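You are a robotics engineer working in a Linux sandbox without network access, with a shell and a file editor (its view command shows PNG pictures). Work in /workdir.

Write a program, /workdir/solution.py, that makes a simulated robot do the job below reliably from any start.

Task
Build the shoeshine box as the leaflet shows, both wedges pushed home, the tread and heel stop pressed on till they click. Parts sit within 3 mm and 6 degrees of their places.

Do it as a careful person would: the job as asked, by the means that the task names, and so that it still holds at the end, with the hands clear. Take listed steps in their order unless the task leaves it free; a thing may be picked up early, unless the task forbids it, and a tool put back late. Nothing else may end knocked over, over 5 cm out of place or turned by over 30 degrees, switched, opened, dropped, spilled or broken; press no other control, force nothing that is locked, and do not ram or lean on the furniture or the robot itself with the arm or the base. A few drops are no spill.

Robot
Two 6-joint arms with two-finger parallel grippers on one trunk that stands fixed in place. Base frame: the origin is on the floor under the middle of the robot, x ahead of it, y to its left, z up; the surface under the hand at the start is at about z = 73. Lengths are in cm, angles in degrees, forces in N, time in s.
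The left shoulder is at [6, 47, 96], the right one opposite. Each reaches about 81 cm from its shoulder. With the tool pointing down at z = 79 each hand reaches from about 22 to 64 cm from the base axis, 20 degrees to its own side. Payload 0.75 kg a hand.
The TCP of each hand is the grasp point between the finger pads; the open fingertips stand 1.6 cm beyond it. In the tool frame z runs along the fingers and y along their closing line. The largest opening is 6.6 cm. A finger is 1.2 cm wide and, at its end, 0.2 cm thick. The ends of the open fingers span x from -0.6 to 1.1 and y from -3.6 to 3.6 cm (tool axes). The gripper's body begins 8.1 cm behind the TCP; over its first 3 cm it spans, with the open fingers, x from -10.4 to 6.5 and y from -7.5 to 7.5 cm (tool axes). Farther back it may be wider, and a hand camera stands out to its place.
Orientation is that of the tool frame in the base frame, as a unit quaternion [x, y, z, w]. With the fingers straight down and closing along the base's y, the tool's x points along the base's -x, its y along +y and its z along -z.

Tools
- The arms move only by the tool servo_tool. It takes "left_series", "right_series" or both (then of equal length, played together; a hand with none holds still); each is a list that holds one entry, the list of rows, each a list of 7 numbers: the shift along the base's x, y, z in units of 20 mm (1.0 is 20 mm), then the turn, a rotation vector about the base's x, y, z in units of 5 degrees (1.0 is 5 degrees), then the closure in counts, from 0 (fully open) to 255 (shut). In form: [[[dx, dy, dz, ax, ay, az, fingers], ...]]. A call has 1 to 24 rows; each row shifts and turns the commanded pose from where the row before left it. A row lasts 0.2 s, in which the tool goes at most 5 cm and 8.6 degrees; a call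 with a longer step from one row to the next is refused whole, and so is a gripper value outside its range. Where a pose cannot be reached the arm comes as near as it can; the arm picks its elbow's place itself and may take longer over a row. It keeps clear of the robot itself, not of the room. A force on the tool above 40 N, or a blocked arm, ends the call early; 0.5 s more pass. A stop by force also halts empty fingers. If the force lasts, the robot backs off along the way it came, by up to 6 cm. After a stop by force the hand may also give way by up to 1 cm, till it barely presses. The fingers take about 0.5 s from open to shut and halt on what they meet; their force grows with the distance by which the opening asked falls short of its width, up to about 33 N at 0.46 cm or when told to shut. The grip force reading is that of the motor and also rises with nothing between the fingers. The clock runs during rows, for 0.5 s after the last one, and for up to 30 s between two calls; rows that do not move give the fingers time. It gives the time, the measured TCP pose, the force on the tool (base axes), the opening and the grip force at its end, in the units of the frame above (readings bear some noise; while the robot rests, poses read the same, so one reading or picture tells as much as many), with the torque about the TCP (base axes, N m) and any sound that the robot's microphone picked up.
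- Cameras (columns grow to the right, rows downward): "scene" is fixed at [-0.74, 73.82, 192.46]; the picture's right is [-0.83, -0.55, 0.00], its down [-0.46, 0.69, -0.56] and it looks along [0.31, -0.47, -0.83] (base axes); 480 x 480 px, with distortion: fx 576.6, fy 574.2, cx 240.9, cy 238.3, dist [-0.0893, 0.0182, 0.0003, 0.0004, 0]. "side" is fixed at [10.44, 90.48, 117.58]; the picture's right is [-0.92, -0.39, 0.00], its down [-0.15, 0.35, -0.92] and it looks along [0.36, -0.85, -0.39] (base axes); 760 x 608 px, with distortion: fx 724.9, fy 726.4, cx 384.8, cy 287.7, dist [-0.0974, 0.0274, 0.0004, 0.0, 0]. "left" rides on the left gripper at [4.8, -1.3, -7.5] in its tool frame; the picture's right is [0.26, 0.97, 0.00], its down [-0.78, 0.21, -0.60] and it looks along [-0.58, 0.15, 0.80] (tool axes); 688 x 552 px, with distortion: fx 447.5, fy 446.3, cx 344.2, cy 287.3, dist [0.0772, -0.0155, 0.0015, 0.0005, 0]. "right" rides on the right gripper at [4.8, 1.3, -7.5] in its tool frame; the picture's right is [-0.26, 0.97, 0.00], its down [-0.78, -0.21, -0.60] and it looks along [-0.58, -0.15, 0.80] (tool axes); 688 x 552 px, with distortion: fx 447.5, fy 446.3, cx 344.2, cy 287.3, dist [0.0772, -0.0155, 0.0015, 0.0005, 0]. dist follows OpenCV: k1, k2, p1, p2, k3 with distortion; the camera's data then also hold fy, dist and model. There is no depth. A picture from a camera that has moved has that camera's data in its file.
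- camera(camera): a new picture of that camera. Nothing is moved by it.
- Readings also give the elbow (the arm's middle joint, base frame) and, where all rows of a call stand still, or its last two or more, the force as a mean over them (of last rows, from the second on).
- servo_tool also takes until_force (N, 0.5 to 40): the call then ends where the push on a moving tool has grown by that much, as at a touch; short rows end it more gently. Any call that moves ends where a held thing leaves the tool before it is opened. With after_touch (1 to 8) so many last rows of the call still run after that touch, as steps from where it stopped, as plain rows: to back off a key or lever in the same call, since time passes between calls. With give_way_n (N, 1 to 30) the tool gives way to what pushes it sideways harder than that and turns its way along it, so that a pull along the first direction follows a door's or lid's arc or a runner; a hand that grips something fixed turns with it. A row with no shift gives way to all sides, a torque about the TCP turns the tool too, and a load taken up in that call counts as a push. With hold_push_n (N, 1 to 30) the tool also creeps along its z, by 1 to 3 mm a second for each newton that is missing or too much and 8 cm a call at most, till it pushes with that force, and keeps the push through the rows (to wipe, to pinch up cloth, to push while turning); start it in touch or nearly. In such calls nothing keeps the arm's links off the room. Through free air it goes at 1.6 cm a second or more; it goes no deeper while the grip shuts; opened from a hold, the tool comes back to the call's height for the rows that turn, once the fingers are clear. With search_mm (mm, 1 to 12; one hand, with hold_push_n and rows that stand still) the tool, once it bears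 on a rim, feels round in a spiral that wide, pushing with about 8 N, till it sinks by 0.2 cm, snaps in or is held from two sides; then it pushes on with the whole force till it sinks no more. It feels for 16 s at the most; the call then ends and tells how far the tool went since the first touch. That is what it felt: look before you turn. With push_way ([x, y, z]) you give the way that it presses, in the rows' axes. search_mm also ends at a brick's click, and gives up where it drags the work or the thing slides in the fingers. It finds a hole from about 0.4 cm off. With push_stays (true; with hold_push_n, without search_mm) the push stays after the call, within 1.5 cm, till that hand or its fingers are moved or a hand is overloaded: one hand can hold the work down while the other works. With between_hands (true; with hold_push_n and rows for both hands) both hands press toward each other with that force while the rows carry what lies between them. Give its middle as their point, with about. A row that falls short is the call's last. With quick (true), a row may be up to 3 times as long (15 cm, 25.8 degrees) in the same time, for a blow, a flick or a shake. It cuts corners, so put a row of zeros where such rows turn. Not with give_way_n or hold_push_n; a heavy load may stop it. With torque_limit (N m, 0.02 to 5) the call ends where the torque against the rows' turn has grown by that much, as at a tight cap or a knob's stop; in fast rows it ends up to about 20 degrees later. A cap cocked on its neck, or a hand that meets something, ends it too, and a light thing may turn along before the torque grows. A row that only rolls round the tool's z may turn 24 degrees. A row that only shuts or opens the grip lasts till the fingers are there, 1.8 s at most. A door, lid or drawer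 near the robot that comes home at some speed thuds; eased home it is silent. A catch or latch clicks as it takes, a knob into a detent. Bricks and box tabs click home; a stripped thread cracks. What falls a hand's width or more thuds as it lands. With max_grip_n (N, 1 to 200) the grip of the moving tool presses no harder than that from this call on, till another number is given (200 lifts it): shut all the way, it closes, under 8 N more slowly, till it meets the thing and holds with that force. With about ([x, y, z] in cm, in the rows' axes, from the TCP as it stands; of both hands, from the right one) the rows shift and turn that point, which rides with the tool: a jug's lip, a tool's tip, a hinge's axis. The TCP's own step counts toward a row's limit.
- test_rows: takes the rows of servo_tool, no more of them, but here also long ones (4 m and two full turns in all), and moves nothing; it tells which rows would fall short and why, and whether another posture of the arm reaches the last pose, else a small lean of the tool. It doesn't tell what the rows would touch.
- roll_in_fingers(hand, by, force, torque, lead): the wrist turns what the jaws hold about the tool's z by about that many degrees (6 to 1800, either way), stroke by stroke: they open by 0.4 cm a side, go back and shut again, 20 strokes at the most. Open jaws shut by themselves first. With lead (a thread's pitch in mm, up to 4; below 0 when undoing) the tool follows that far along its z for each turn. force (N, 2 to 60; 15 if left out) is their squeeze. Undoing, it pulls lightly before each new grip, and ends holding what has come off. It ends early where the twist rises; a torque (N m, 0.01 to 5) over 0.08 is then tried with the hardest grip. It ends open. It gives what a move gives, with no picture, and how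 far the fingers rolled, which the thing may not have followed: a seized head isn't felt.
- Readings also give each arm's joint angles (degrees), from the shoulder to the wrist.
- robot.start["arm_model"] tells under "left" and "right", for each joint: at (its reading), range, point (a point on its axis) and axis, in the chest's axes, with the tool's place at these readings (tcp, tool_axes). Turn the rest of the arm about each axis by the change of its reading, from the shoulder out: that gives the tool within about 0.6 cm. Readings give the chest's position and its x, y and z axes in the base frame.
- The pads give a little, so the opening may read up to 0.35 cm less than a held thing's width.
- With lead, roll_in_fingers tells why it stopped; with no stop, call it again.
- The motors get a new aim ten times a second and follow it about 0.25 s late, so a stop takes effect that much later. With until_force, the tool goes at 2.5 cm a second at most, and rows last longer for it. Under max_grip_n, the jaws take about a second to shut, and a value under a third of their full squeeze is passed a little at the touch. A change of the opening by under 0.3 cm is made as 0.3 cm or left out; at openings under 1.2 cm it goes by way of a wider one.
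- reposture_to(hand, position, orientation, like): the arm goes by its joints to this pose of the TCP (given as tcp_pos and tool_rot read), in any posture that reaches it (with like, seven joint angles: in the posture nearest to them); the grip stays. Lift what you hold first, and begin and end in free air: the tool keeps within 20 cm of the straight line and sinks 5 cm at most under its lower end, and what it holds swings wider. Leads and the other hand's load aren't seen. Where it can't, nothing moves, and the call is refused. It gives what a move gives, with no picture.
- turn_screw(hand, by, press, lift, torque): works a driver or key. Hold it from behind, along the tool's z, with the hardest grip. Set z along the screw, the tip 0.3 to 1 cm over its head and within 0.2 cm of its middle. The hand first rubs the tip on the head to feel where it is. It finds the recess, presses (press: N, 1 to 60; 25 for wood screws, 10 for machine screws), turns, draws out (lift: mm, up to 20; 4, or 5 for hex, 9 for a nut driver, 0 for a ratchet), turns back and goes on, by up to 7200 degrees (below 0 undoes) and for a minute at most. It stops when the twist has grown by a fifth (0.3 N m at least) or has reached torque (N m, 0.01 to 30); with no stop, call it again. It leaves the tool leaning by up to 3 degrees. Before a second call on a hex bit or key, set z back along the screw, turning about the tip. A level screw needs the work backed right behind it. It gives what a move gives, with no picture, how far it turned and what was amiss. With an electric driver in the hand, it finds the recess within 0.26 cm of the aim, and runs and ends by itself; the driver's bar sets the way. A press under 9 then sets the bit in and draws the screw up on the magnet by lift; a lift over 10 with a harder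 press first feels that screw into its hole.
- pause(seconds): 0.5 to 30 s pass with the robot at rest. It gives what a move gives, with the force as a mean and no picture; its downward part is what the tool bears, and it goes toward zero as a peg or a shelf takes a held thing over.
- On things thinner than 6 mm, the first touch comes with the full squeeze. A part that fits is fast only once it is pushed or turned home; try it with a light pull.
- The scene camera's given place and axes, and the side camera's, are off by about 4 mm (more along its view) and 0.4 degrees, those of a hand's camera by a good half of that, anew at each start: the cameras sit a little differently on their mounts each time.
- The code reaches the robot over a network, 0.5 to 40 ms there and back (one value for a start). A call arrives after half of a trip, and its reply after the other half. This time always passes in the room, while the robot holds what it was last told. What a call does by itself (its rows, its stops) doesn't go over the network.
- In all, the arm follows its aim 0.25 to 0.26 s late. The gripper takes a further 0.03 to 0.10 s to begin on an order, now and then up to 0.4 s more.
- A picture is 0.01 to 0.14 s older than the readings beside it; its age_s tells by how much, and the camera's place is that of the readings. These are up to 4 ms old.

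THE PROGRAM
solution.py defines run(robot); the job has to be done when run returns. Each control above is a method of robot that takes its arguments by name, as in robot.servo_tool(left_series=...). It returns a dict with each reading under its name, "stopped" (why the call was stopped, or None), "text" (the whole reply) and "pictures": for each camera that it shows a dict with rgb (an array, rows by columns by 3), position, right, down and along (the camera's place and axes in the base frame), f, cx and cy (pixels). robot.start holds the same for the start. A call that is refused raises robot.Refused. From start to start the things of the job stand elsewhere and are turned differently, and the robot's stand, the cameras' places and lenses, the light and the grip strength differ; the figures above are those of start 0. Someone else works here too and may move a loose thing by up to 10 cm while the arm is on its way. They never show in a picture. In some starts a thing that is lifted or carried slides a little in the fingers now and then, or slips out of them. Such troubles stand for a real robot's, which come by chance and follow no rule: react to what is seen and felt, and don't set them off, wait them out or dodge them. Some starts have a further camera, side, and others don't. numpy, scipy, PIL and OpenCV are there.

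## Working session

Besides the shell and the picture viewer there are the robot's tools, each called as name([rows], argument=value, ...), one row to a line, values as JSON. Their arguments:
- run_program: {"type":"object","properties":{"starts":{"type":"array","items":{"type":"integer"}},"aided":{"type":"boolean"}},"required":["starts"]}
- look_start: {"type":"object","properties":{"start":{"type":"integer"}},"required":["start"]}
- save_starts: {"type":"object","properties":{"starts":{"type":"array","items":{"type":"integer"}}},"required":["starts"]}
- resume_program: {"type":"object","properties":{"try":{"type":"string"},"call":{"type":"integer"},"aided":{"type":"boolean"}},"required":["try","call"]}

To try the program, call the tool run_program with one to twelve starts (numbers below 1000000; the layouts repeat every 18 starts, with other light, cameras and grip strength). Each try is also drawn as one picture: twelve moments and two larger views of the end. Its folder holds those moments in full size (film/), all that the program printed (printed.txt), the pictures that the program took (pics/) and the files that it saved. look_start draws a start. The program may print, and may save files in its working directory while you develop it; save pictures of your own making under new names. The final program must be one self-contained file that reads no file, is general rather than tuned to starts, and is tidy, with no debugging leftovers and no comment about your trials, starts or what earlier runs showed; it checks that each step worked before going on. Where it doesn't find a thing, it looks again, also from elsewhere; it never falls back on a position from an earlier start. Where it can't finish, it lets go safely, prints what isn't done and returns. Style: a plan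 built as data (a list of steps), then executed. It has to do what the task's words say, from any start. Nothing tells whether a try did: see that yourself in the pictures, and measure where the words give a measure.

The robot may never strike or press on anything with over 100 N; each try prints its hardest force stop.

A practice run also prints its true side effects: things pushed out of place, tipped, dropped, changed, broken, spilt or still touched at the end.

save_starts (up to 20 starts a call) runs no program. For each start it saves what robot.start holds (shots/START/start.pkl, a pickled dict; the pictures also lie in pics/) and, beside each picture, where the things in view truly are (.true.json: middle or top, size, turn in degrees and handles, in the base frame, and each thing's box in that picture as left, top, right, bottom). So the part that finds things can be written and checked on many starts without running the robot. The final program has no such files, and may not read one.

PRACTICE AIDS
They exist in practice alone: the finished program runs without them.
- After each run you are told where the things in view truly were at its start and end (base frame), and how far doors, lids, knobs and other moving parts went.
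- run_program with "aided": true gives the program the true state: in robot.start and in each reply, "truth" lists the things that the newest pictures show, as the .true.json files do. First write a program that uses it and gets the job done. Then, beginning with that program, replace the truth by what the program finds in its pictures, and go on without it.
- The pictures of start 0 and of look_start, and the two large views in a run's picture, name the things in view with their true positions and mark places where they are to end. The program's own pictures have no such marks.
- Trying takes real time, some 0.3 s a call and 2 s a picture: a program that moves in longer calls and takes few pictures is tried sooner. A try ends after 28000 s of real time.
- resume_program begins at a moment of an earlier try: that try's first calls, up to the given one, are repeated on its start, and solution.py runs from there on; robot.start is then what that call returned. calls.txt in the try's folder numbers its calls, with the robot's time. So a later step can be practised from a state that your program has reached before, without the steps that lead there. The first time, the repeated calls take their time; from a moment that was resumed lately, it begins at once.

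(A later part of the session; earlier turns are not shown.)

```bash
cd /workdir; cat src/20_vision.py
```

```text
# ---------------------------------------------------------------- pictures

VIEW_SPREAD = np.array([0.03] * 3 + [0.08] * 3)
STAND = Thing(PLATFORM, frame())


class View:
    """One picture of a hand camera, with the joint readings and openings of both arms."""

    def __init__(self, side, picture, readings, calibration):
        self.side, self.readings, self.rgb = side, readings, picture["rgb"]
        self.matrix = np.array([[picture["f"], 0, picture["cx"]], [0, picture["fy"], picture["cy"]], [0, 0, 1]])
        self.dist = np.array(picture["dist"], float)
        axes = Rotation.from_matrix(np.c_[picture["right"], picture["down"], picture["along"]]).as_matrix()
        self.mount = inverse(Linkage(side).forward(readings[side][0])) @ frame(axes, picture["position"])
        self.drift = {}
        self.calibrate(calibration)

    def imagined(self, readings, calibration):
        """The view that this camera would have at other readings."""
        view = copy.copy(self)
        view.readings, view.drift = readings, {}
        view.calibrate(calibration)
        return view

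    def calibrate(self, calibration):
        self.arms = {side: Posture(calibration[side], *reading) for side, reading in self.readings.items()}
        self.pose = self.arms[self.side].tool @ self.mount @ calibration[self.side].lens

    @property
    def eye(self):
        return self.pose[:3, 3]

    def levers(self):
        """How the camera shifts and turns with the faults of both arms."""
        arm = self.arms[self.side]
        return np.hstack([arm.linkage.levers(arm.q, self.pose) * (side == self.side) for side in SIDES])

    def project(self, points):
        """Pixels, and whether they lie in the picture."""
        p = carry(inverse(self.pose), points)
        x, y = (np.clip(p[..., k] / np.maximum(p[..., 2], 0.1), -1.3, 1.3) for k in (0, 1))
        k1, k2, p1, p2, k3 = self.dist
        r = x * x + y * y
        gain = 1 + r * (k1 + r * (k2 + r * k3))
        u = self.matrix[0, 0] * (x * gain + 2 * p1 * x * y + p2 * (r + 2 * x * x)) + self.matrix[0, 2]
        v = self.matrix[1, 1] * (y * gain + p1 * (r + 2 * y * y) + 2 * p2 * x * y) + self.matrix[1, 2]
        rows, columns = self.rgb.shape[:2]
        return np.stack([u, v], -1), (p[..., 2] > 2) & (u > 3) & (u < columns - 4) & (v > 3) & (v < rows - 4)

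    def rays(self, pixels):
        flat = cv2.undistortPoints(np.array(pixels, float)[:, None], self.matrix, self.dist)[:, 0]
        return np.c_[flat, np.ones(len(flat))]

    def shows(self, points, things=()):
        """Which points are in the picture and hidden neither by the robot nor by the things."""
        shown = self.project(points)[1]
        for side, arm in self.arms.items():
            shown[shown] = ~arm.hides(self.eye, points[shown], side == self.side)
        for thing in [STAND, *things]:
            rays, centre = points[shown] - self.eye, thing.middle - self.eye
            near = shown.copy()
            near[shown] = np.linalg.norm(np.cross(unit(rays), centre), axis=1) < thing.kind.reach
            back = inverse(thing.pose)
            for prism in thing.kind.prisms if near.any() else ():
                shown[near] &= ~prism.hides(carry(back, self.eye), carry(back, points[near]))
        return shown

    @cached_property
    def open_pixels(self):
        """A mask of the picture that leaves out the robot."""
        rows, columns = self.rgb.shape[:2]
        grid = np.stack(np.meshgrid(np.arange(4, columns, 8), np.arange(4, rows, 8)), -1)
        points = carry(self.pose, self.rays(grid.reshape(-1, 2)) * 200)
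        hidden = STAND.kind.prisms[0].hides(self.eye, points)
        for side, arm in self.arms.items():
            hidden |= arm.hides(self.eye, points, side == self.side)
        hidden = cv2.dilate(hidden.reshape(grid.shape[:2]).astype(np.uint8), np.ones((3, 3)))
        return cv2.resize(1 - hidden, (columns, rows), interpolation=cv2.INTER_NEAREST)


def sample(image, pixels):
    pixels = np.asarray(pixels, np.float32)
    flat = pixels.reshape(-1, pixels.shape[-2], 2)
    values = cv2.remap(image, flat, None, cv2.INTER_LINEAR, borderMode=cv2.BORDER_REPLICATE)
    return values.reshape(pixels.shape[:-1] + image.shape[2:])


def linkages(faults):
    return {side: Linkage(side, fault) for side, fault in zip(SIDES, np.reshape(faults, (2, -1)))}


def matched_spots(views):
    """Rows of two views' numbers and their rays to a spot that both show."""
    finder, spots = cv2.SIFT_create(1200, contrastThreshold=0.008, edgeThreshold=8), []
    for view in views:
        grey = cv2.GaussianBlur(cv2.cvtColor(view.rgb, cv2.COLOR_RGB2GRAY), (0, 0), 0.8)
        keys, marks = finder.detectAndCompute(grey, view.open_pixels)
        rays = view.rays([np.array(key.pt) - 0.25 for key in keys])
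        ways = rays @ view.pose[:3, :3].T
        ground = view.eye + ways * ((TABLE - view.eye[2]) / np.minimum(ways[:, 2:], -0.05))
        spots.append((rays, np.sqrt(marks / marks.sum(1, keepdims=True)), ground))
    pairs = []
    for i, j in itertools.combinations(range(len(views)), 2):
        (rays_i, marks_i, ground_i), (rays_j, marks_j, ground_j) = spots[i], spots[j]
        if np.linalg.norm(np.median(ground_i, 0) - np.median(ground_j, 0)) > 40:
            continue
        alike = marks_i @ marks_j.T
        own, best = np.arange(len(alike)), alike.argmax(1)
        first, mutual = alike[own, best], alike.argmax(0)[best] == own
        alike[own, best] = 0
        good = mutual & (1 - first < 0.6 * (1 - alike.max(1))) & (np.linalg.norm(ground_i - ground_j[best], axis=1) < 18)
        pairs += [np.r_[i, j, rays_i[k], rays_j[best[k]]] for k in own[good][np.argsort(-first[good])][:60]]
    if len(pairs) < 100:
        raise Trouble("the pictures have too little in common")
    return np.array(pairs)


def meetings(poses, pairs):
    """Where the rays of matched spots meet, by what angle they miss each other, and the sine of their angle."""
    first, second = pairs[:, :2].T.astype(int)
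    a, b = (np.einsum("nij,nj->ni", poses[k, :3, :3], pairs[:, c:c + 3]) for k, c in ((first, 2), (second, 5)))
    base = poses[second, :3, 3] - poses[first, :3, 3]
    across_a, across_b, normal = np.cross(base, b), np.cross(base, a), np.cross(a, b)
    points = poses[first, :3, 3] + a * ((across_a * normal).sum(1) / (normal ** 2).sum(1))[:, None]
    miss = (a * across_a).sum(1) / np.sqrt((across_a ** 2 + across_b ** 2).sum(1))
    return points, miss, np.linalg.norm(np.cross(unit(a), unit(b)), axis=1)


def calibrate_by_texture(views, pairs):
    """The linkages of both arms that make the rays to matched spots meet."""
    left = np.array([view.side == "left" for view in views])[:, None, None]
    q, mounts = np.array([view.readings[view.side][0] for view in views]), np.array([view.mount for view in views])

    def misses(faults, scale):
        poses = np.where(left, *(linkage.forward(q) @ mounts @ linkage.lens for linkage in linkages(faults).values()))
        miss = views[0].matrix[0, 0] * meetings(poses, pairs)[1]
        return np.r_[0.5 * np.sign(miss) * np.sqrt(np.log1p((miss / scale) ** 2)), faults]

    faults = np.zeros(2 * len(FAULTS))
    for scale in (12, 3, 1):
        faults = least_squares(misses, faults, args=(scale,), max_nfev=8).x
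    return linkages(faults)


# ---------------------------------------------------------------- fitting shapes to edges

PEAKS = 4


def spread(pose=frame(), shift=(0.1, 0.1, 0.1), tilt=(0.5, 0.5, 0.5)):
    """A matrix that maps six unit errors to a twist, with the given sizes along the axes of a pose."""
    return np.kron(np.eye(2), pose[:3, :3]) * np.r_[shift, tilt]


def lying(shift, yaw, lift=0.05, tilt=0.2):
    return spread(frame(), (shift, shift, lift), (tilt, tilt, yaw))


@dataclass(eq=False)
class Group:
    """Things that are fitted as one rigid body. The fit fills in how well the pictures bear them out."""
    things: list
    spread: np.ndarray
    pivot: np.ndarray = None
    support: float = 0.0
    seen: float = 0.0


def outline(view, thing, things, most):
    """Points of the thing's edges that the view shows, their directions, and their weights."""
    if thing in view.drift:
        then = Thing(thing.kind, view.drift[thing] @ thing.pose)
        thing, things = then, [then if other is thing else other for other in things]
    rows = thing.kind.edges
    eye = carry(inverse(thing.pose), view.eye)
    sight = unit(eye - rows[:, :3])
    facing = np.stack([(rows[:, k:k + 3] * sight).sum(1) for k in (6, 9)])
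    rim = (facing[0] > 0) != (facing[1] > 0)
    kept = rim | ((rows[:, 14] > 0) & (facing.min(0) > 0.1))
    rows, sight, rim = rows[kept], sight[kept], rim[kept]
    outward, across = unit(rows[:, 6:9] + rows[:, 9:12]), np.cross(rows[:, 3:6], sight)
    across_unit = unit(across) * np.sign((across * outward).sum(1, keepdims=True))
    points = carry(thing.pose, rows[:, :3] + across_unit * rows[:, 13:14])
    pixels = rows[:, 12] * np.linalg.norm(across, axis=1) * view.matrix[0, 0] / np.linalg.norm(points - view.eye, axis=1)
    probes = points + 0.04 * outward @ thing.pose[:3, :3].T
    shown = np.flatnonzero(view.shows(probes, things) & (probes[:, 2] > TABLE - 0.1))
    stride = len(shown) // most + 1
    shown = shown[::stride]
    weight = np.minimum(pixels[shown] * stride / 4, 1) * np.where(rim[shown], 1, 0.5)
    return points[shown], rows[shown, 3:6] @ thing.pose[:3, :3].T, weight


def edge_peaks(image, pixels, normals, width):
    """Offsets along each normal of the strongest edges that run across it, and their strengths from 0 to 1."""
    steps = np.arange(-width - 1, width + 1.1, 0.5)
    tangents = normals[:, ::-1] * (1, -1)
    line = pixels[:, None] + steps[:, None] * normals[:, None]
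    left, middle, right = (sample(image, line + k * tangents[:, None]) for k in (-1.2, 0, 1.2))
    profile = (left + middle + right) / 3
    across = ((profile[:, 2:] - profile[:, :-2]) ** 2).sum(-1)
    along = ((left - right)[:, 1:-1] ** 2).sum(-1) / 2.4 ** 2
    slope = np.sqrt(across)
    before, here, after = slope[:, :-2], slope[:, 1:-1], slope[:, 2:]
    clean = np.maximum(across - 5 * along - 3, 0)[:, 1:-1] ** 0.5
    strength = np.where((here > before) & (here >= after), clean / (clean + 5), 0)
    offset = steps[2:-2] + 0.25 * (after - before) / np.maximum(2 * here - before - after, 1e-6)
    order = np.argsort(-strength, 1)[:, :PEAKS]
    strength = np.take_along_axis(strength, order, 1)
    return np.where(strength > 0, np.take_along_axis(offset, order, 1), 99), strength


class Evidence:
    """For edge points of the groups in all views: where edges lie near them, and how the unknowns move them."""

    def __init__(self, views, groups, things, view_spreads, width, most):
        columns = 6 * (len(groups) + len(views))
        parts = []
        for v, view in enumerate(views):
            found = [(g, *outline(view, thing, things, most)) for g, group in enumerate(groups) for thing in group.things]
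            owner = np.concatenate([np.full(len(f[1]), f[0]) for f in found])
            points, ways, weight = (np.concatenate([f[k] for f in found]) for k in (1, 2, 3))
            if len(points) == 0:
                continue
            pixels = view.project(points)[0]
            flow = np.stack([view.project(points + 0.01 * axis)[0] - pixels for axis in (X, Y, Z)], -1) * 100
            normals = unit(np.einsum("nij,nj->ni", flow, ways))[:, ::-1] * (1, -1)
            pull = np.einsum("ni,nij->nj", normals, flow)
            pivots = np.array([group.pivot for group in groups])[owner]
            of_group, of_view = (np.c_[pull, np.radians(np.cross(points - p, pull))] for p in (pivots, view.eye))
            of_group = np.einsum("ni,nij->nj", of_group, np.array([group.spread for group in groups])[owner])
            image = cv2.GaussianBlur(view.rgb.astype(np.float32), (0, 0), 0.6)
            parts.append((owner, np.full(len(owner), len(groups) + v), of_group, -of_view @ view_spreads[v], weight,
                          *edge_peaks(image, pixels, normals, width)))
        if not parts:
            parts = [(np.zeros(0, int),) * 2 + (np.zeros((0, 6)),) * 2 + (np.zeros(0),) + (np.zeros((0, PEAKS)),) * 2]
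        self.group, self.view, self.of_group, self.of_view, self.weight, self.offset, self.strength = (
            np.concatenate(column) for column in zip(*parts))
        self.columns = columns

    def moved(self, x):
        return (self.of_group * x[self.group]).sum(1) + (self.of_view * x[self.view]).sum(1)

    def match(self, moved, blur, rows=slice(None)):
        """For each point, the miss to the edge that suits it best, and how well that one suits."""
        miss = self.offset[rows] - moved[..., None]
        suits = self.strength[rows] / (1 + (miss / blur) ** 2) ** 2
        best = suits.argmax(-1)[..., None]
        return np.take_along_axis(miss, best, -1)[..., 0], np.take_along_axis(suits, best, -1)[..., 0]

    def search(self, x, block, blur, random):
        """Tries many values for the six unknowns of one group or view, polishes the best and keeps the winner."""
        rows = np.flatnonzero((self.group == block) | (self.view == block))
        rows = rows[::len(rows) // 400 + 1]
        if len(rows) < 8:
            return
        lever = np.where(self.group[rows, None] == block, self.of_group[rows], self.of_view[rows]).astype(np.float32)
        rest, weight = self.moved(x)[rows] - lever @ x[block], self.weight[rows]
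        loose = np.linalg.norm(lever, axis=0) > 0.7 * np.sqrt(len(rows))
        if not loose.any():
            return

        def scores(tries, width):
            return self.match(rest + tries @ lever.T, width, rows)[1] @ weight - 0.01 * weight.sum() * (tries ** 2).sum(1)

        tries = np.vstack([x[block], np.where(loose, random.normal(0, 1.1, (60 * loose.sum() ** 2, 6)), x[block])])
        tries = np.vstack([tries[:1], tries[np.argsort(-scores(tries, 2 * blur))[:12]]])
        for width in blur * np.array([2, 2, 1.5, 1.5, 1, 1]):
            miss, suits = self.match(rest + tries @ lever.T, width, rows)
            weighted = (suits * weight / width ** 2)[..., None] * lever
            normal = np.swapaxes(weighted, 1, 2) @ lever + np.eye(6)
            tries = tries + np.linalg.solve(normal, (np.einsum("tni,tn->ti", weighted, miss) - tries)[..., None])[..., 0]
        x[block] = tries[scores(tries, blur).argmax()]

    def normal_equations(self, x, blur):
        miss, suits = self.match(self.moved(x), blur)
        weight = suits * self.weight / blur ** 2 / 2
        normal, right = np.zeros((self.columns, self.columns)), np.zeros(self.columns)
        pair = self.group * self.columns + self.view
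        for key in np.unique(pair):
            rows = pair == key
            index = np.r_[6 * (key // self.columns) + np.arange(6), 6 * (key % self.columns) + np.arange(6)]
            lever = np.c_[self.of_group[rows], self.of_view[rows]]
            normal[np.ix_(index, index)] += (lever.T * weight[rows]) @ lever
            right[index] += (lever.T * weight[rows]) @ miss[rows]
        return normal, right


def fit(views, groups, things, width=12, view_spread=1.0, calibration=None, most=200):
    """Moves the groups, and a little the cameras, till the things' edges lie on edges in the pictures.

    With a calibration, that one is refined as well.
    """
    random, count = np.random.default_rng(0), len(groups)
    view_spreads = [np.diag(VIEW_SPREAD * s) for s in np.broadcast_to(view_spread, len(views))]
    for group in groups:
        if group.pivot is None:
            group.pivot = np.mean([thing.middle for thing in group.things], 0)
    prior = np.eye(6 * (count + len(views)))
    if calibration:
        levers = np.vstack([np.zeros((6 * count, 2 * len(FAULTS)))]
                           + [np.linalg.solve(scale, view.levers() / 2) for view, scale in zip(views, view_spreads)])
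        prior = np.linalg.inv(prior + levers @ levers.T)
    total = np.zeros((count + len(views), 6))
    for reach, blurs in ((width, (2.5, 2, 1.5, 1.2, 1)), (4, (1.2, 1, 0.8, 0.8, 0.8))):
        evidence = Evidence(views, groups, things, view_spreads, reach, most)
        x = np.zeros_like(total)
        for block in [*range(len(x)), *range(count)] if reach > 4 else ():
            evidence.search(x, block, 1.2, random)
        for blur in blurs:
            normal, right = evidence.normal_equations(x, blur)
            x += np.linalg.solve(normal + prior, right - prior @ (total + x).ravel()).reshape(-1, 6)
        total += x
        for group, step in zip(groups, x):
            twist = group.spread @ step
            motion = nudged(frame(place=group.pivot), twist) @ frame(place=-group.pivot)
            group.pivot = group.pivot + twist[:3]
            for thing in group.things:
                thing.pose = motion @ thing.pose
        for view, scale, step in zip(views, view_spreads, x[count:]):
            view.pose = nudged(view.pose, scale @ step)
    miss, suits = evidence.match(evidence.moved(x), 1.5)
    for g, group in enumerate(groups):
        weight = evidence.weight * (evidence.group == g)
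        group.seen = weight.sum()
        group.support = weight @ np.minimum(suits * 1.5, 1) / max(group.seen, 1)
    if calibration:
        faults = np.concatenate([linkage.fault for linkage in calibration.values()])
        calibration.update(linkages(faults + levers.T @ prior @ total.ravel() / 2))
```

```bash
cd /workdir; cat src/25_finding.py; cat dev/lab.py; cat runs/017_start17/out.txt | tail -25 | cut -c1-220
```

```text
# ---------------------------------------------------------------- finding things anywhere on the table

CELL, MAP_CORNER, MAP_SIZE = 0.3, np.array([14.0, -70.0, TABLE - 0.15]), (230, 430, 90)
HUES = {"red": (-12, 17, 0.25, 9), "brown": (15, 43, 0.09, 0.55), "tan": (42, 67, 0.22, 0.85), "brass": (66, 95, 0.3, 9)}
SHADES = {"black": (-2.2, -0.55), "bare": (-0.55, 9)}


def cells_of(points):
    return np.round((points[..., :2] - MAP_CORNER[:2]) / CELL).astype(np.int32)


def band(value, low, high, soft):
    return np.clip(np.minimum(value - low, high - value) / soft + 0.5, 0, 1)


def whites(views):
    """The colour that the grey table has in each camera."""
    grid = np.array(list(itertools.product(range(26, 58, 2), range(-38, 50, 2), [TABLE])))
    seen = {side: np.vstack([sample(view.rgb, view.project(grid)[0])[view.shows(grid)] + 1.0
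                             for view in views if view.side == side]) for side in SIDES}
    return {side: np.median(rgb / rgb[:, 1:2], 0) for side, rgb in seen.items()}


def coloured(view, colour, white):
    """How surely each pixel has a colour; for grey, the logarithm of its brightness."""
    rgb = np.log(cv2.GaussianBlur(view.rgb.astype(np.float32), (0, 0), 1) / white.astype(np.float32) + 5)
    warm, yellow = rgb[..., 0] - rgb[..., 1], rgb[..., 1] - rgb[..., 2]
    hue, saturation, light = np.degrees(np.arctan2(yellow, warm)), np.hypot(warm, yellow), rgb[..., 1]
    if colour == "grey":
        return light
    if colour in SHADES:
        return band(saturation, -1, 0.15, 0.05) * band(light - np.percentile(light[::4, ::4], 70), *SHADES[colour], 0.15)
    low, high, pale, deep = HUES[colour]
    sure = band(hue, low, high, 6) * band(saturation, pale, deep, pale / 2.5)
    return cv2.morphologyEx(sure, cv2.MORPH_CLOSE, np.ones((17, 17))) if colour == "brass" else sure


class Atlas:
    """What many views say of one colour, laid over each other at each height above the table."""

    def __init__(self, views, colour, white, known=()):
        self.views, self.layers, self.levels = views, [], {}
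        for view in views:
            rows, columns = view.rgb.shape[:2]
            downward = -view.pose[2, :3] @ np.linalg.inv(view.matrix)
            steep = downward[0] * np.arange(columns) + downward[1] * np.arange(rows)[:, None] + downward[2]
            weight = view.open_pixels * np.clip(steep - 0.2, 0, 0.5).astype(np.float32)
            for thing in known:
                if thing.kind.colour == colour and view.project(thing.skin)[1].any():
                    shade = cv2.convexHull(view.project(thing.skin)[0].astype(np.int32))
                    cv2.fillConvexPoly(weight, shade, 0)
                    cv2.polylines(weight, [shade], True, 0, 9)
            layer = np.dstack([coloured(view, colour, white[view.side]), weight]).astype(np.float32)
            self.layers.append(cv2.undistort(layer, view.matrix, view.dist))

    def from_above(self, height):
        """Each view's value and weight as they fall on a level plane."""
        plane = np.array([(CELL, 0, MAP_CORNER[0]), (0, CELL, MAP_CORNER[1]), (0, 0, height), (0, 0, 1)])
        for view, layer in zip(self.views, self.layers):
            warped = cv2.warpPerspective(layer, view.matrix @ inverse(view.pose)[:3] @ plane, MAP_SIZE[:2],
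                                         flags=cv2.INTER_LINEAR | cv2.WARP_INVERSE_MAP)
            yield warped[..., 0], warped[..., 1]

    def level(self, k):
        if k not in self.levels:
            total, weights = np.zeros((2, MAP_SIZE[1], MAP_SIZE[0]), np.float32)
            for value, weight in self.from_above(MAP_CORNER[2] + k * CELL):
                total, weights = total + value * weight, weights + weight
            self.levels[k] = total / (weights + 0.25)
        return self.levels[k]

    def at(self, points):
        cells = np.round((points - MAP_CORNER) / CELL).astype(int).clip(0, np.subtract(MAP_SIZE, 1))
        used = np.bincount(cells[..., 2].ravel()) > 0
        stack = np.stack([self.level(k) for k in np.flatnonzero(used)])
        return stack[(np.cumsum(used) - 1)[cells[..., 2]], cells[..., 1], cells[..., 0]]


def distinct(poses, scores, half, count):
    """The best of the poses in which a box with these half sizes lies in clearly different ways."""
    axes = poses[:, :3, :3]
    marks = np.c_[poses[:, :3, 3], ((axes * half) @ np.swapaxes(axes, 1, 2)).reshape(-1, 9)]
    scores, kept = scores.copy(), []
    while len(kept) < count and np.isfinite(scores.max()):
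        kept.append(scores.argmax())
        scores[np.abs(marks - marks[kept[-1]]).max(1) < 1.5] = -np.inf
    return kept


def hunt_by_colour(atlas, things, free):
    """Motions that bring the things, as one body, onto their colour, each with its score.

    The body turns about the vertical; a free one may also rise and tilt.
    """
    random = np.random.default_rng(0)
    skin = np.vstack([thing.skin for thing in things])
    low, high = skin.min(0), skin.max(0)
    points = random.uniform(low - (1.3, 1.3, 0), high + (1.3, 1.3, 0), (6000, 3))
    depth = np.min([thing.distance(points) for thing in things], 0)
    middle = (low + high) / 2 * (1, 1, 0) + np.median(points[depth < 0, 2]) * Z
    inside, around = (points[m][:50] - middle for m in (depth < -0.15, (depth > 0.7) & (depth < 1.3)))
    size = np.linalg.norm(inside, axis=1).max()

    def scores(poses):
        return atlas.at(carry(poses, inside)).mean(-1) - 0.8 * atlas.at(carry(poses, around)).mean(-1)

    tries = []
    for height in middle[2] + np.array([0, 1.4] if free else [0]):
        level = atlas.level(round((height - MAP_CORNER[2]) / CELL))
        cells = np.argwhere(level > 0.6 * min(level.max(), 0.6))[:, ::-1]
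        if len(cells):
            turns = turn(Z, random.uniform(0, 360, 8000))
            places = MAP_CORNER[:2] + CELL * random.choice(cells, 8000) - (turns @ random.choice(inside, 8000)[..., None])[:, :2, 0]
            tries.append(frame(turns, np.c_[places, np.full(8000, height)]))
    if not tries:
        return []
    poses = np.vstack(tries)
    poses = poses[distinct(poses, scores(poses), (high - low) / 2, 16)]
    for step in np.geomspace(0.8, 0.1, 10):
        twists = random.normal(0, step, (len(poses), 60, 6)) * (1, 1, 0.5 * free, 0.7 * free / size, 0.7 * free / size, 1 / size)
        twists[:, 0] = 0
        turns = Rotation.from_rotvec(twists[..., 3:].reshape(-1, 3)).as_matrix().reshape(len(poses), -1, 3, 3)
        near = frame(turns @ poses[:, None, :3, :3], poses[:, None, :3, 3] + twists[..., :3])
        sunk = np.maximum(TABLE - carry(near, inside)[..., 2].min(-1), 0)
        poses = near[np.arange(len(poses)), (scores(near) - sunk - 0.1 * (1 - near[..., 2, 2])).argmax(1)]
    found = scores(poses)
    return [(poses[k] @ frame(place=-middle), found[k]) for k in distinct(poses, found, (high - low) / 2, 6)]


def hunt_by_outline(atlas, thing, known):
    """Motions that bring the top outline of a flat grey thing onto edges that all views agree on."""
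    prism = thing.kind.prisms[0]
    total, weights = np.zeros(MAP_SIZE[1::-1] + (2,), np.float32), 0.25
    for value, weight in atlas.from_above(TABLE + prism.high):
        dx, dy = (cv2.Sobel(value, cv2.CV_32F, *order) / 8 for order in ((1, 0), (0, 1)))
        weight = cv2.erode(weight, np.ones((3, 3)))
        total += np.dstack([dx * dx - dy * dy, 2 * dx * dy]) * (weight / (dx * dx + dy * dy + 0.03 ** 2))[..., None]
        weights = weights + weight
    total = cv2.GaussianBlur(total / weights[..., None], (0, 0), 0.8)
    for other in known:
        shade = cv2.convexHull(cells_of(other.skin))
        cv2.polylines(cv2.fillConvexPoly(total, shade, (0, 0)), [shade], True, (0, 0), 3)
    rows = prism.edges()
    rows = rows[(rows[:, 2] == prism.high) & (np.abs(rows[:, 5]) < 0.5)]
    half, poses, scores = int(thing.kind.reach / CELL) + 2, [], []
    padded = cv2.copyMakeBorder(total, half, half, half, half, cv2.BORDER_CONSTANT)
    for yaw in np.arange(0, 360, 3):
        cells = np.round(carry(at(yaw=yaw), rows[:, :3])[:, :2] / CELL).astype(int) + half
        double = 2 * (np.arctan2(rows[:, 7], rows[:, 6]) + np.radians(yaw))
        pattern = np.zeros((2 * half + 1, 2 * half + 1, 2), np.float32)
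        np.add.at(pattern, (cells[:, 1], cells[:, 0]), np.c_[np.cos(double), np.sin(double)] * rows[:, 12:13])
        match = cv2.matchTemplate(padded, pattern, cv2.TM_CCORR) / rows[:, 12].sum()
        _, best, _, cell = cv2.minMaxLoc(match)
        poses.append(at(*(MAP_CORNER[:2] + CELL * np.array(cell)), TABLE, yaw))
        scores.append(best)
    poses, scores = np.array(poses), np.array(scores)
    return [(poses[k] @ inverse(thing.pose), 2 * scores[k]) for k in distinct(poses, scores, thing.kind.half, 4)]


def nearest_views(views, things, others, count=8):
    """The views that show the things largest."""
    points = np.vstack([thing.skin[::len(thing.kind.skin) // 12 + 1] for thing in things])
    sizes = np.array([view.shows(points, others).mean() / np.linalg.norm(view.eye - points.mean(0)) for view in views])
    return [views[k] for k in np.argsort(-sizes)[:count] if sizes[k] > 0]


def footing(thing, others):
    """How far a thing floats over the table and the other things; below zero, how far it sinks into them."""
    skin = thing.skin
    return min([skin[:, 2].min() - TABLE] + [other.distance(skin).min() for other in others])


def tried(views, things, known, lift, tilt, free):
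    """Fits a guess to the edges in the views, and says how believable it is then."""
    shaped = [thing for thing in things if thing.kind.colour]
    views, before = [copy.copy(view) for view in nearest_views(views, shaped, known)], shaped[0].pose
    if len(views) < 2:
        return 0.0
    swing = min(25 / shaped[0].kind.reach, 8)
    for scale in (1, 0.4):
        group = Group(shaped, lying(0.3, swing, lift, tilt * swing) * scale)
        fit(views, [group], known + things, 12, view_spread=0.7, most=70)
    for thing in things[len(shaped):]:
        thing.pose = shaped[0].pose @ inverse(before) @ thing.pose
    shown = np.mean([len(nearest_views(views, [thing], known)) > 1 for thing in shaped])
    return group.support * shown - (0.5 * max(abs(footing(things[0], known)) - 0.15, 0) if free else 0)


def guesses(body, motion, middle, known, free):
    """Poses worth a try for a body that was roughly found, each with how free it is to rise and to tilt."""
    level = at(*carry(motion, middle)[:2], yaw=heading(motion)) @ at(*-middle[:2])
    for flip in (frame(), at(*middle[:2], yaw=180) @ at(*-middle[:2])):
        yield level @ flip, 0.15, 0.05
        if free:
            lift = next(z for z in np.arange(0, 30, 0.1) if footing(
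                Thing(body[0].kind, at(z=z) @ level @ flip @ body[0].pose), known) > -0.05)
            if lift > 0.4:
                yield at(z=lift) @ level @ flip, 0.15, 0.05
            yield motion @ flip, 0.25, 1.0


def find(views, white, bodies, known, free=False, hint=None):
    """Finds one of the bodies (lists of things, the likeliest first) and returns it where it is, or None.

    A hint is the body where it was last seen.
    """
    kind, best, most = bodies[0][0].kind, None, 0.45
    if hint:
        things = [copy.copy(thing) for thing in hint]
        belief = tried(views, things, known, 0.1, 0.3 if free else 0.05, free)
        note("   hint", kind.name, belief, things[0].middle - hint[0].middle)
        if belief > (0.8 if kind.reach < 4 else 0.62):
            return things
        if belief > most:
            best, most = things, belief
    atlas, options = Atlas(views, kind.colour, white, known if kind.colour != "grey" else ()), []
    middles = [np.mean([thing.middle for thing in body if thing.kind.colour == kind.colour], 0) for body in bodies]
    for rank, body in enumerate(bodies):
        alike = [thing for thing in body if thing.kind.colour == kind.colour]
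        found = hunt_by_outline(atlas, body[0], known) if kind.colour == "grey" else hunt_by_colour(atlas, alike, free)
        options += [(score, carry(motion, middles[rank]), rank, motion) for motion, score in found if score > 0.15]
    options.sort(key=lambda option: -option[0])
    for tries in range(6):
        if not options or (tries and most > 0.64):
            break
        top, place = options[0][:2]
        here = {option[2]: option[3] for option in options[::-1]
                if np.linalg.norm((option[1] - place)[:2]) < 1.5 and option[0] > 0.7 * top}
        options = [option for option in options if np.linalg.norm((option[1] - place)[:2]) >= 1.5]
        for rank in sorted(here):
            for motion, lift, tilt in guesses(bodies[rank], here[rank], middles[rank], known, free) if most < 0.85 else ():
                things = [Thing(thing.kind, motion @ thing.pose, thing.seat) for thing in bodies[rank]]
                belief = tried(views, things, known, lift, tilt, free) - 0.03 * (rank > 0) - 0.03 * tilt
                if belief > most:
                    best, most = things, belief
    note("   found", kind.name, most, best and best[0].middle, best and best[0].pose[2, :3])
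    return best


def lying_ways(kind):
    return [[Thing(kind, kind.resting(rest))] for rest in kind.rests]


def table_plan(things, usable=None):
    """A function that tells how far points lie, seen from above, from the things and from what is not usable."""
    free = np.ones(MAP_SIZE[1::-1], np.uint8) if usable is None else usable.copy()
    for thing in things:
        cv2.fillConvexPoly(free, cv2.convexHull(cells_of(thing.skin)), 0)
    gaps = (cv2.distanceTransform(free, cv2.DIST_L2, 5) - cv2.distanceTransform(1 - free, cv2.DIST_L2, 5)) * CELL

    def gap(points):
        cells = cells_of(points).clip(0, np.subtract(MAP_SIZE[:2], 1))
        return gaps[cells[..., 1], cells[..., 0]]

    return gap


class Surroundings:
    """Which part of the table top is there for the work, and the room taken by whatever else stands about."""

    CORNER, SIZE = np.array([0, -90, TABLE]), (110, 180, 50)

    def __init__(self, views, pairs, things, white):
        kit = np.vstack([thing.skin for thing in things])
        bare, nearest = Atlas(views, "bare", white).level(0), cells_of(kit)[:, 0].min()
        right, left = cells_of(np.array([(0, -25), (0, 30)]))[:, 1]
        edge = np.flatnonzero(np.r_[0, np.percentile(bare[right:left, :nearest], 65, axis=0)] < 0.5)[-1]
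        end = np.flatnonzero(np.r_[0, np.percentile(bare[:right, edge + 8:edge + 80], 65, axis=1)] < 0.5)[-1]
        self.edge = MAP_CORNER[0] + edge * CELL
        rim = cv2.convexHull(cells_of(np.vstack([kit, kit * Y + self.edge * X])))
        self.top = cv2.fillConvexPoly(np.zeros(MAP_SIZE[1::-1], np.uint8), rim, 1)
        inside = table_plan([], self.top)
        self.top = cv2.dilate(self.top, np.ones((9, 9)))
        self.top[:end + 1] = self.top[:, :edge] = 0

        points, miss, sine = meetings(np.array([view.pose for view in views]), pairs)
        points = points[(np.abs(miss) < 0.003) & (sine > 0.12) & (points[:, 2] > TABLE + 1) & (points[:, 0] > 22)]
        points = points[cKDTree(points).query_ball_point(points, 0.5, return_length=True) > 2]
        points = points[(np.min([thing.distance(points) for thing in things], 0) > 1.5) & (inside(points) < 5)]
        grid = np.stack(np.meshgrid(*map(np.arange, self.SIZE[:2]), indexing="ij"), -1)
        height = np.minimum(0.9 * (-inside(grid + self.CORNER[:2]) - 7), 12)
        height[:19] = -1
        cells = np.round(points - self.CORNER).astype(int)
        cells = cells[((cells >= 0) & (cells < self.SIZE)).all(1)]
        np.maximum.at(height, (cells[:, 0], cells[:, 1]), cells[:, 2])
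        self.field = (distance_transform_edt(np.arange(self.SIZE[2]) > height[..., None]) - 1.5).astype(np.float32)

    def distance(self, points):
        cells = np.round(points - self.CORNER).astype(int).clip(0, np.subtract(self.SIZE, 1))
        return self.field[cells[..., 0], cells[..., 1], cells[..., 2]]
import os; os.environ['OMP_NUM_THREADS']=os.environ['OPENBLAS_NUM_THREADS']='1'
import glob, pickle, time, sys
_src=''.join(open(f).read() for f in sorted(glob.glob('/workdir/src/*.py')))
open('/tmp/_all.py','w').write(_src); exec(compile(_src,'/tmp/_all.py','exec'))
np.set_printoptions(precision=2,suppress=True,linewidth=170); cv2.setNumThreads(1)
def readlog(path):
    out=[]
    with open(path,'rb') as f:
        while True:
            try: out.append(pickle.load(f))
            except (EOFError,pickle.UnpicklingError): return out
def srun(s): return f"{'007' if s<9 else '008'}_start{s}"
def readq(r,h):
    q=Linkage(h).solve(frame(Rotation.from_quat(r[h+'_tool_rot']).as_matrix(),r[h+'_tcp_pos']))
    return np.array(r[h+'_joint angles'])[[0,1,3,4,5,6]] if np.isnan(q).any() else q
ZERO={h:Linkage(h) for h in SIDES}
def load(run,cal=ZERO):
    L=readlog(f'/workdir/runs/{run}/log.pkl'); V=[]; last=L[0][2]; truth={}
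    for n,kw,r in L:
        if 'left_tcp_pos' in r: last=r
        for t in r.get('truth',[]): truth.setdefault((t['name'],tuple(np.round(np.array(t['centre'])/1.0))),t)
        for c,p in r['pictures'].items():
            if c in SIDES and n!='start':
                p=dict(p,rgb=cv2.imdecode(p['rgb'],1)[...,::-1].copy()); V.append(View(c,p,{h:(readq(last,h),last[h+'_opening']) for h in SIDES},cal))
    return V,list(truth.values())
NAMES={'box floor':FLOOR,'red side board':SIDE,'divider':DIVIDER,'end board':END,'bridge board':BRIDGE,'red wedge':WEDGE,'pillar':PILLAR,'footrest':FOOTREST,'brass heel stop':HEEL,'rubber tread':TREAD,'board stand':RACK,'fittings board':TRAY}
def true_things(truth):
    out=[]
    for t in truth:
        k=NAMES.get(t['name'])
        if k is None: continue
        R=turn(Z,t['yaw'])@(turn(X,t['tilt']) if k is HEEL else np.eye(3)); p=np.array(t['centre'])-R@k.middle
        if k in(RACK,TRAY): p=np.r_[t['centre'][:2],73]
        th=Thing(k,frame(R,p)); th.truth=t; out.append(th)
    return out
def overlay(v,things,scale=1,others=None,gamma=1):
    im=cv2.resize((255*(v.rgb[...,::-1]/255)**gamma).astype(np.uint8),None,fx=scale,fy=scale,interpolation=cv2.INTER_CUBIC)
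    for t in things:
        P=outline(v,t,others or things,2000)[0]
        for u in v.project(P)[0]: cv2.circle(im,tuple(int(round(a)) for a in (u+.5)*scale-.5),0 if scale<2 else 1,(0,255,0) if t.kind.colour!='grey' else (255,0,255),-1)
    return im
def sheet(ims,cols,scale=1,path='/tmp/a.png'):
    H=max(i.shape[0] for i in ims); W=max(i.shape[1] for i in ims)
    ims=[cv2.copyMakeBorder(i,0,H-i.shape[0],0,W-i.shape[1],0) for i in ims]
    if scale!=1: ims=[cv2.resize(i,None,fx=scale,fy=scale,interpolation=cv2.INTER_AREA if scale<1 else cv2.INTER_CUBIC) for i in ims]
    while len(ims)%cols: ims.append(ims[0]*0)
    cv2.imwrite(path,np.vstack([np.hstack(ims[k:k+cols]) for k in range(0,len(ims),cols)]))
exec(open('/workdir/dev/logw.py').read()); exec(open('/workdir/dev/hooks.py').read())
def runviews(run,cal,first=0):
    """call number -> View"""
    L=readlog(f'/workdir/runs/{run}/log.pkl'); V={}; last=L[0][2]
    for i,(n,kw,r) in enumerate(L):
        if 'left_tcp_pos' in r: last=r
        for c,p in r['pictures'].items():
            if c in SIDES and n!='start':
                p=dict(p,rgb=cv2.imdecode(p['rgb'],1)[...,::-1].copy()); V[i+first]=View(c,p,{h:(readq(last,h),last[h+'_opening']) for h in SIDES},cal)
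    return V
def fingers(v,im,scale=1):
    for h,a in v.arms.items():
        for s in (1,-1):
            P=carry(a.tool,(finger_points(np.linspace(1.6,-3.9,12))+Y*a.opening/2)*(1,s,1)); u,ok=v.project(P)
            for p in u[ok]: cv2.circle(im,tuple(int(round(b)) for b in (p+.5)*scale-.5),1,(0,255,255),-1)
    return im
def crop(v,im,point,r,scale=1):
    u=((v.project(np.array([point]))[0][0]+.5)*scale).astype(int); r=int(r*scale); im=cv2.copyMakeBorder(im,2*r+900,2*r+900,2*r+900,2*r+900,0); u+=2*r+900
    return im[u[1]-r:u[1]+r,u[0]-r:u[0]+r]
def survey_of(s,which=1):
    c0,c1,pairs,poses=pickle.load(open(f'/tmp/cal{s}.pkl','rb')); cal=linkages((c0,c1)[which]); V,truth=load(srun(s),cal); T=true_things(truth)
    for t,(k,p) in zip(T,poses): t.pose=p
    return V,T,cal,pairs
def aims_of(L):
    """call number -> {side: commanded pose}, where it is known"""
    aim={h:None for h in SIDES}; out={}
    for i,(n,kw,r) in enumerate(L):
        if n=='reposture_to': aim[kw['hand']]=frame(Rotation.from_quat(kw['orientation']).as_matrix(),kw['position'])
        if n=='servo_tool':
            for h in SIDES:
                if h+'_series' in kw and aim[h] is not None:
                    for row in kw[h+'_series'][0]: aim[h]=nudged(aim[h],np.array(row[:6])*ROW_UNITS)
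                    if r['stopped'] or any('out of reach' in k for k in r): aim[h]=None
            out[i]=dict(aim)
    return out
1047  MISFIT wedge [ 0.03 -0.04  0.03] [-0.6   0.07 -0.13]
1047 ==== checkpoint put in the pillar no. 1 clock 2213.5 cpu 5
1055    hint pillar 0.56 [-0.1   0.06 -0.03]
1055    found pillar 0.56 [ 47.69 -14.93  75.72] [ 0.   -0.01  1.  ]
1055  grasp right pillar 1.79 3.0 [-0.11  0.6  -0.79] [ 0.26  0.55 -0.79] [ 56.52  41.54  60.44   4.    40.15 -10.54]
1059   fit 1 | pillar 1 89 0.56 [ 0.01 -0.05 -0.01 -0.08  0.17  0.02]
1065   at grasp [ 0.07 -0.01 -0.09  0.09 -0.15  0.06]
1066   closed 2.53 3.0 [ 0.06  0.03 -0.06  0.16 -0.02 -0.07]
put in the pillar no. 1: the fingers missed the pillar
1068 Traceback (most recent call last):
  File "solution.py", line 2232, in mount
    pick_up(shop, part, transfer, pose)
    ~~~~~~~^^^^^^^^^^^^^^^^^^^^^^^^^^^^
  File "solution.py", line 1739, in pick_up
    shop.take(transfer.arm, part, transfer.grasp)
    ~~~~~~~~~^^^^^^^^^^^^^^^^^^^^^^^^^^^^^^^^^^^^
  File "solution.py", line 1669, in take
    self.reach_for(arm, thing, grasp)
    ~~~~~~~~~~~~~~^^^^^^^^^^^^^^^^^^^
  File "solution.py", line 1663, in reach_for
    raise Trouble(f"the fingers missed the {thing.kind.name}")
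<run_path>.Trouble: the fingers missed the pillar

1068 ==== checkpoint end clock 2274.2 cpu 16
NOT DONE ['put in the pillar no. 1', 'put in the pillar no. 2', 'put in the footrest', 'put in the tread', 'put in the heel stop', 'press on the tread and the heel stop']
```

```bash
cd /workdir; cat > /tmp/p1.py <<'E'
exec(open('/workdir/dev/lab.py').read())
shop,label=restore('runs/017_start17/ck1068.pkl')
L=readlog('runs/017_start17/log.pkl'); print(len(L))
V=runviews('017_start17',shop.rig.calibration,994)
print([k for k in V if k>1040])
P=shop.scene.of(PILLAR); 
for p in P: print(p.middle,p.pose[:3,2])
for n,kw,r in L[-25:]:
    for t in r.get('truth',[]):
        if t['name']=='pillar': print(n,t)
p=min(P,key=lambda p:abs(p.middle[1]+14.93))
ims=[]
for k in V:
    if k>1047:
        v=V[k]; 
        ims.append(crop(v,overlay(v,[],3),p.middle,75,3)); ims.append(crop(v,overlay(v,[p],3,shop.scene.things),p.middle,75,3))
sheet(ims,4)
E
python /tmp/p1.py | cut -c1-260
```

```text
78
[1041, 1042, 1045, 1047, 1050, 1053, 1055, 1059]
[ 47.71 -14.97  75.71] [ 0.   -0.01  1.  ]
[ 53.71 -11.76  75.75] [-0. -0.  1.]
camera {'name': 'pillar', 'centre': [48.0, -15.3, 75.8], 'size': [3.0, 3.0, 5.6], 'yaw': -39.0, 'tilt': 0, 'foot_top_z': [73.0, 78.6]}
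camera {'name': 'pillar', 'centre': [53.9, -12.1, 75.8], 'size': [3.0, 3.0, 5.6], 'yaw': -167.0, 'tilt': 0, 'foot_top_z': [73.0, 78.6]}
servo_tool {'name': 'pillar', 'centre': [48.0, -15.3, 75.8], 'size': [3.0, 3.0, 5.6], 'yaw': -39.0, 'tilt': 0, 'foot_top_z': [73.0, 78.6]}
servo_tool {'name': 'pillar', 'centre': [53.9, -12.1, 75.8], 'size': [3.0, 3.0, 5.6], 'yaw': -167.0, 'tilt': 0, 'foot_top_z': [73.0, 78.6]}
servo_tool {'name': 'pillar', 'centre': [48.0, -15.3, 75.8], 'size': [3.0, 3.0, 5.6], 'yaw': -39.0, 'tilt': 0, 'foot_top_z': [73.0, 78.6]}
servo_tool {'name': 'pillar', 'centre': [53.9, -12.1, 75.8], 'size': [3.0, 3.0, 5.6], 'yaw': -167.0, 'tilt': 0, 'foot_top_z': [73.0, 78.6]}
camera {'name': 'pillar', 'centre': [48.0, -15.3, 75.8], 'size': [3.0, 3.0, 5.6], 'yaw': -39.0, 'tilt': 0, 'foot_top_z': [73.0, 78.6]}
camera {'name': 'pillar', 'centre': [53.9, -12.1, 75.8], 'size': [3.0, 3.0, 5.6], 'yaw': -167.0, 'tilt': 0, 'foot_top_z': [73.0, 78.6]}
servo_tool {'name': 'pillar', 'centre': [48.0, -15.3, 75.8], 'size': [3.0, 3.0, 5.6], 'yaw': -39.0, 'tilt': 0, 'foot_top_z': [73.0, 78.6]}
servo_tool {'name': 'pillar', 'centre': [53.9, -12.1, 75.8], 'size': [3.0, 3.0, 5.6], 'yaw': -167.0, 'tilt': 0, 'foot_top_z': [73.0, 78.6]}
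servo_tool {'name': 'pillar', 'centre': [48.0, -15.3, 75.8], 'size': [3.0, 3.0, 5.6], 'yaw': -39.0, 'tilt': 0, 'foot_top_z': [73.0, 78.6]}
servo_tool {'name': 'pillar', 'centre': [53.9, -12.1, 75.8], 'size': [3.0, 3.0, 5.6], 'yaw': -167.0, 'tilt': 0, 'foot_top_z': [73.0, 78.6]}
camera {'name': 'pillar', 'centre': [48.0, -15.3, 75.8], 'size': [3.0, 3.0, 5.6], 'yaw': -39.0, 'tilt': 0, 'foot_top_z': [73.0, 78.6]}
camera {'name': 'pillar', 'centre': [53.9, -12.1, 75.8], 'size': [3.0, 3.0, 5.6], 'yaw': -167.0, 'tilt': 0, 'foot_top_z': [73.0, 78.6]}
servo_tool {'name': 'pillar', 'centre': [48.0, -15.3, 75.8], 'size': [3.0, 3.0, 5.6], 'yaw': -39.0, 'tilt': 0, 'foot_top_z': [73.0, 78.6]}
servo_tool {'name': 'pillar', 'centre': [53.9, -12.1, 75.8], 'size': [3.0, 3.0, 5.6], 'yaw': -167.0, 'tilt': 0, 'foot_top_z': [73.0, 78.6]}
camera {'name': 'pillar', 'centre': [48.0, -15.3, 75.8], 'size': [3.0, 3.0, 5.6], 'yaw': -39.0, 'tilt': 0, 'foot_top_z': [73.0, 78.6]}
camera {'name': 'pillar', 'centre': [53.9, -12.1, 75.8], 'size': [3.0, 3.0, 5.6], 'yaw': -167.0, 'tilt': 0, 'foot_top_z': [73.0, 78.6]}
servo_tool {'name': 'pillar', 'centre': [48.0, -15.3, 75.8], 'size': [3.0, 3.0, 5.6], 'yaw': -39.0, 'tilt': 0, 'foot_top_z': [73.0, 78.6]}
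servo_tool {'name': 'pillar', 'centre': [53.9, -12.1, 75.8], 'size': [3.0, 3.0, 5.6], 'yaw': -167.0, 'tilt': 0, 'foot_top_z': [73.0, 78.6]}
servo_tool {'name': 'pillar', 'centre': [48.0, -15.3, 75.8], 'size': [3.0, 3.0, 5.6], 'yaw': -39.0, 'tilt': 0, 'foot_top_z': [73.0, 78.6]}
servo_tool {'name': 'pillar', 'centre': [53.9, -12.1, 75.8], 'size': [3.0, 3.0, 5.6], 'yaw': -167.0, 'tilt': 0, 'foot_top_z': [73.0, 78.6]}
servo_tool {'name': 'pillar', 'centre': [48.0, -15.3, 75.8], 'size': [3.0, 3.0, 5.6], 'yaw': -39.0, 'tilt': 0, 'foot_top_z': [73.0, 78.6]}
servo_tool {'name': 'pillar', 'centre': [53.9, -12.1, 75.8], 'size': [3.0, 3.0, 5.6], 'yaw': -167.0, 'tilt': 0, 'foot_top_z': [73.0, 78.6]}
camera {'name': 'pillar', 'centre': [48.0, -15.3, 75.8], 'size': [3.0, 3.0, 5.6], 'yaw': -39.0, 'tilt': 0, 'foot_top_z': [73.0, 78.6]}
camera {'name': 'pillar', 'centre': [53.9, -12.1, 75.8], 'size': [3.0, 3.0, 5.6], 'yaw': -167.0, 'tilt': 0, 'foot_top_z': [73.0, 78.6]}
servo_tool {'name': 'pillar', 'centre': [48.0, -15.3, 75.8], 'size': [3.0, 3.0, 5.6], 'yaw': -39.0, 'tilt': 0, 'foot_top_z': [73.0, 78.6]}
servo_tool {'name': 'pillar', 'centre': [53.9, -12.1, 75.8], 'size': [3.0, 3.0, 5.6], 'yaw': -167.0, 'tilt': 0, 'foot_top_z': [73.0, 78.6]}
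servo_tool {'name': 'pillar', 'centre': [48.0, -15.3, 75.8], 'size': [3.0, 3.0, 5.6], 'yaw': -39.0, 'tilt': 0, 'foot_top_z': [73.0, 78.6]}
servo_tool {'name': 'pillar', 'centre': [53.9, -12.1, 75.8], 'size': [3.0, 3.0, 5.6], 'yaw': -167.0, 'tilt': 0, 'foot_top_z': [73.0, 78.6]}
servo_tool {'name': 'pillar', 'centre': [48.0, -15.3, 75.8], 'size': [3.0, 3.0, 5.6], 'yaw': -39.0, 'tilt': 0, 'foot_top_z': [73.0, 78.6]}
servo_tool {'name': 'pillar', 'centre': [53.9, -12.1, 75.8], 'size': [3.0, 3.0, 5.6], 'yaw': -167.0, 'tilt': 0, 'foot_top_z': [73.0, 78.6]}
servo_tool {'name': 'pillar', 'centre': [48.0, -15.3, 75.8], 'size': [3.0, 3.0, 5.6], 'yaw': -39.0, 'tilt': 0, 'foot_top_z': [73.0, 78.6]}
servo_tool {'name': 'pillar', 'centre': [53.9, -12.1, 75.8], 'size': [3.0, 3.0, 5.6], 'yaw': -167.0, 'tilt': 0, 'foot_top_z': [73.0, 78.6]}
servo_tool {'name': 'pillar', 'centre': [48.0, -15.3, 75.8], 'size': [3.0, 3.0, 5.6], 'yaw': -39.0, 'tilt': 0, 'foot_top_z': [73.0, 78.6]}
servo_tool {'name': 'pillar', 'centre': [53.9, -12.1, 75.8], 'size': [3.0, 3.0, 5.6], 'yaw': -167.0, 'tilt': 0, 'foot_top_z': [73.0, 78.6]}
servo_tool {'name': 'pillar', 'centre': [48.0, -15.3, 75.8], 'size': [3.0, 3.0, 5.6], 'yaw': -39.0, 'tilt': 0, 'foot_top_z': [73.0, 78.6]}
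servo_tool {'name': 'pillar', 'centre': [53.9, -12.1, 75.8], 'size': [3.0, 3.0, 5.6], 'yaw': -167.0, 'tilt': 0, 'foot_top_z': [73.0, 78.6]}
servo_tool {'name': 'pillar', 'centre': [48.0, -15.3, 75.9], 'size': [3.0, 3.0, 5.6], 'yaw': -39.0, 'tilt': 1, 'foot_top_z': [73.0, 78.7]}
servo_tool {'name': 'pillar', 'centre': [53.9, -12.1, 75.8], 'size': [3.0, 3.0, 5.6], 'yaw': -167.0, 'tilt': 0, 'foot_top_z': [73.0, 78.6]}
servo_tool {'name': 'pillar', 'centre': [48.0, -15.3, 75.8], 'size': [3.0, 3.0, 5.6], 'yaw': -39.0, 'tilt': 0, 'foot_top_z': [73.0, 78.6]}
servo_tool {'name': 'pillar', 'centre': [53.9, -12.1, 75.8], 'size': [3.0, 3.0, 5.6], 'yaw': -167.0, 'tilt': 0, 'foot_top_z': [73.0, 78.6]}
servo_tool {'name': 'pillar', 'centre': [48.0, -15.3, 75.8], 'size': [3.0, 3.0, 5.6], 'yaw': -39.0, 'tilt': 0, 'foot_top_z': [73.0, 78.6]}
servo_tool {'name': 'pillar', 'centre': [53.9, -12.1, 75.8], 'size': [3.0, 3.0, 5.6], 'yaw': -167.0, 'tilt': 0, 'foot_top_z': [73.0, 78.6]}
servo_tool {'name': 'pillar', 'centre': [48.0, -15.3, 75.8], 'size': [3.0, 3.0, 5.6], 'yaw': -39.0, 'tilt': 0, 'foot_top_z': [73.0, 78.6]}
servo_tool {'name': 'pillar', 'centre': [53.9, -12.1, 75.8], 'size': [3.0, 3.0, 5.6], 'yaw': -167.0, 'tilt': 0, 'foot_top_z': [73.0, 78.6]}
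servo_tool {'name': 'pillar', 'centre': [48.0, -15.3, 75.8], 'size': [3.0, 3.0, 5.6], 'yaw': -39.0, 'tilt': 0, 'foot_top_z': [73.0, 78.6]}
servo_tool {'name': 'pillar', 'centre': [53.9, -12.1, 75.8], 'size': [3.0, 3.0, 5.6], 'yaw': -167.0, 'tilt': 0, 'foot_top_z': [73.0, 78.6]}
servo_tool {'name': 'pillar', 'centre': [48.0, -15.3, 75.8], 'size': [3.0, 3.0, 5.6], 'yaw': -39.0, 'tilt': 0, 'foot_top_z': [73.0, 78.6]}
servo_tool {'name': 'pillar', 'centre': [53.9, -12.1, 75.8], 'size': [3.0, 3.0, 5.6], 'yaw': -167.0, 'tilt': 0, 'foot_top_z': [73.0, 78.6]}
```

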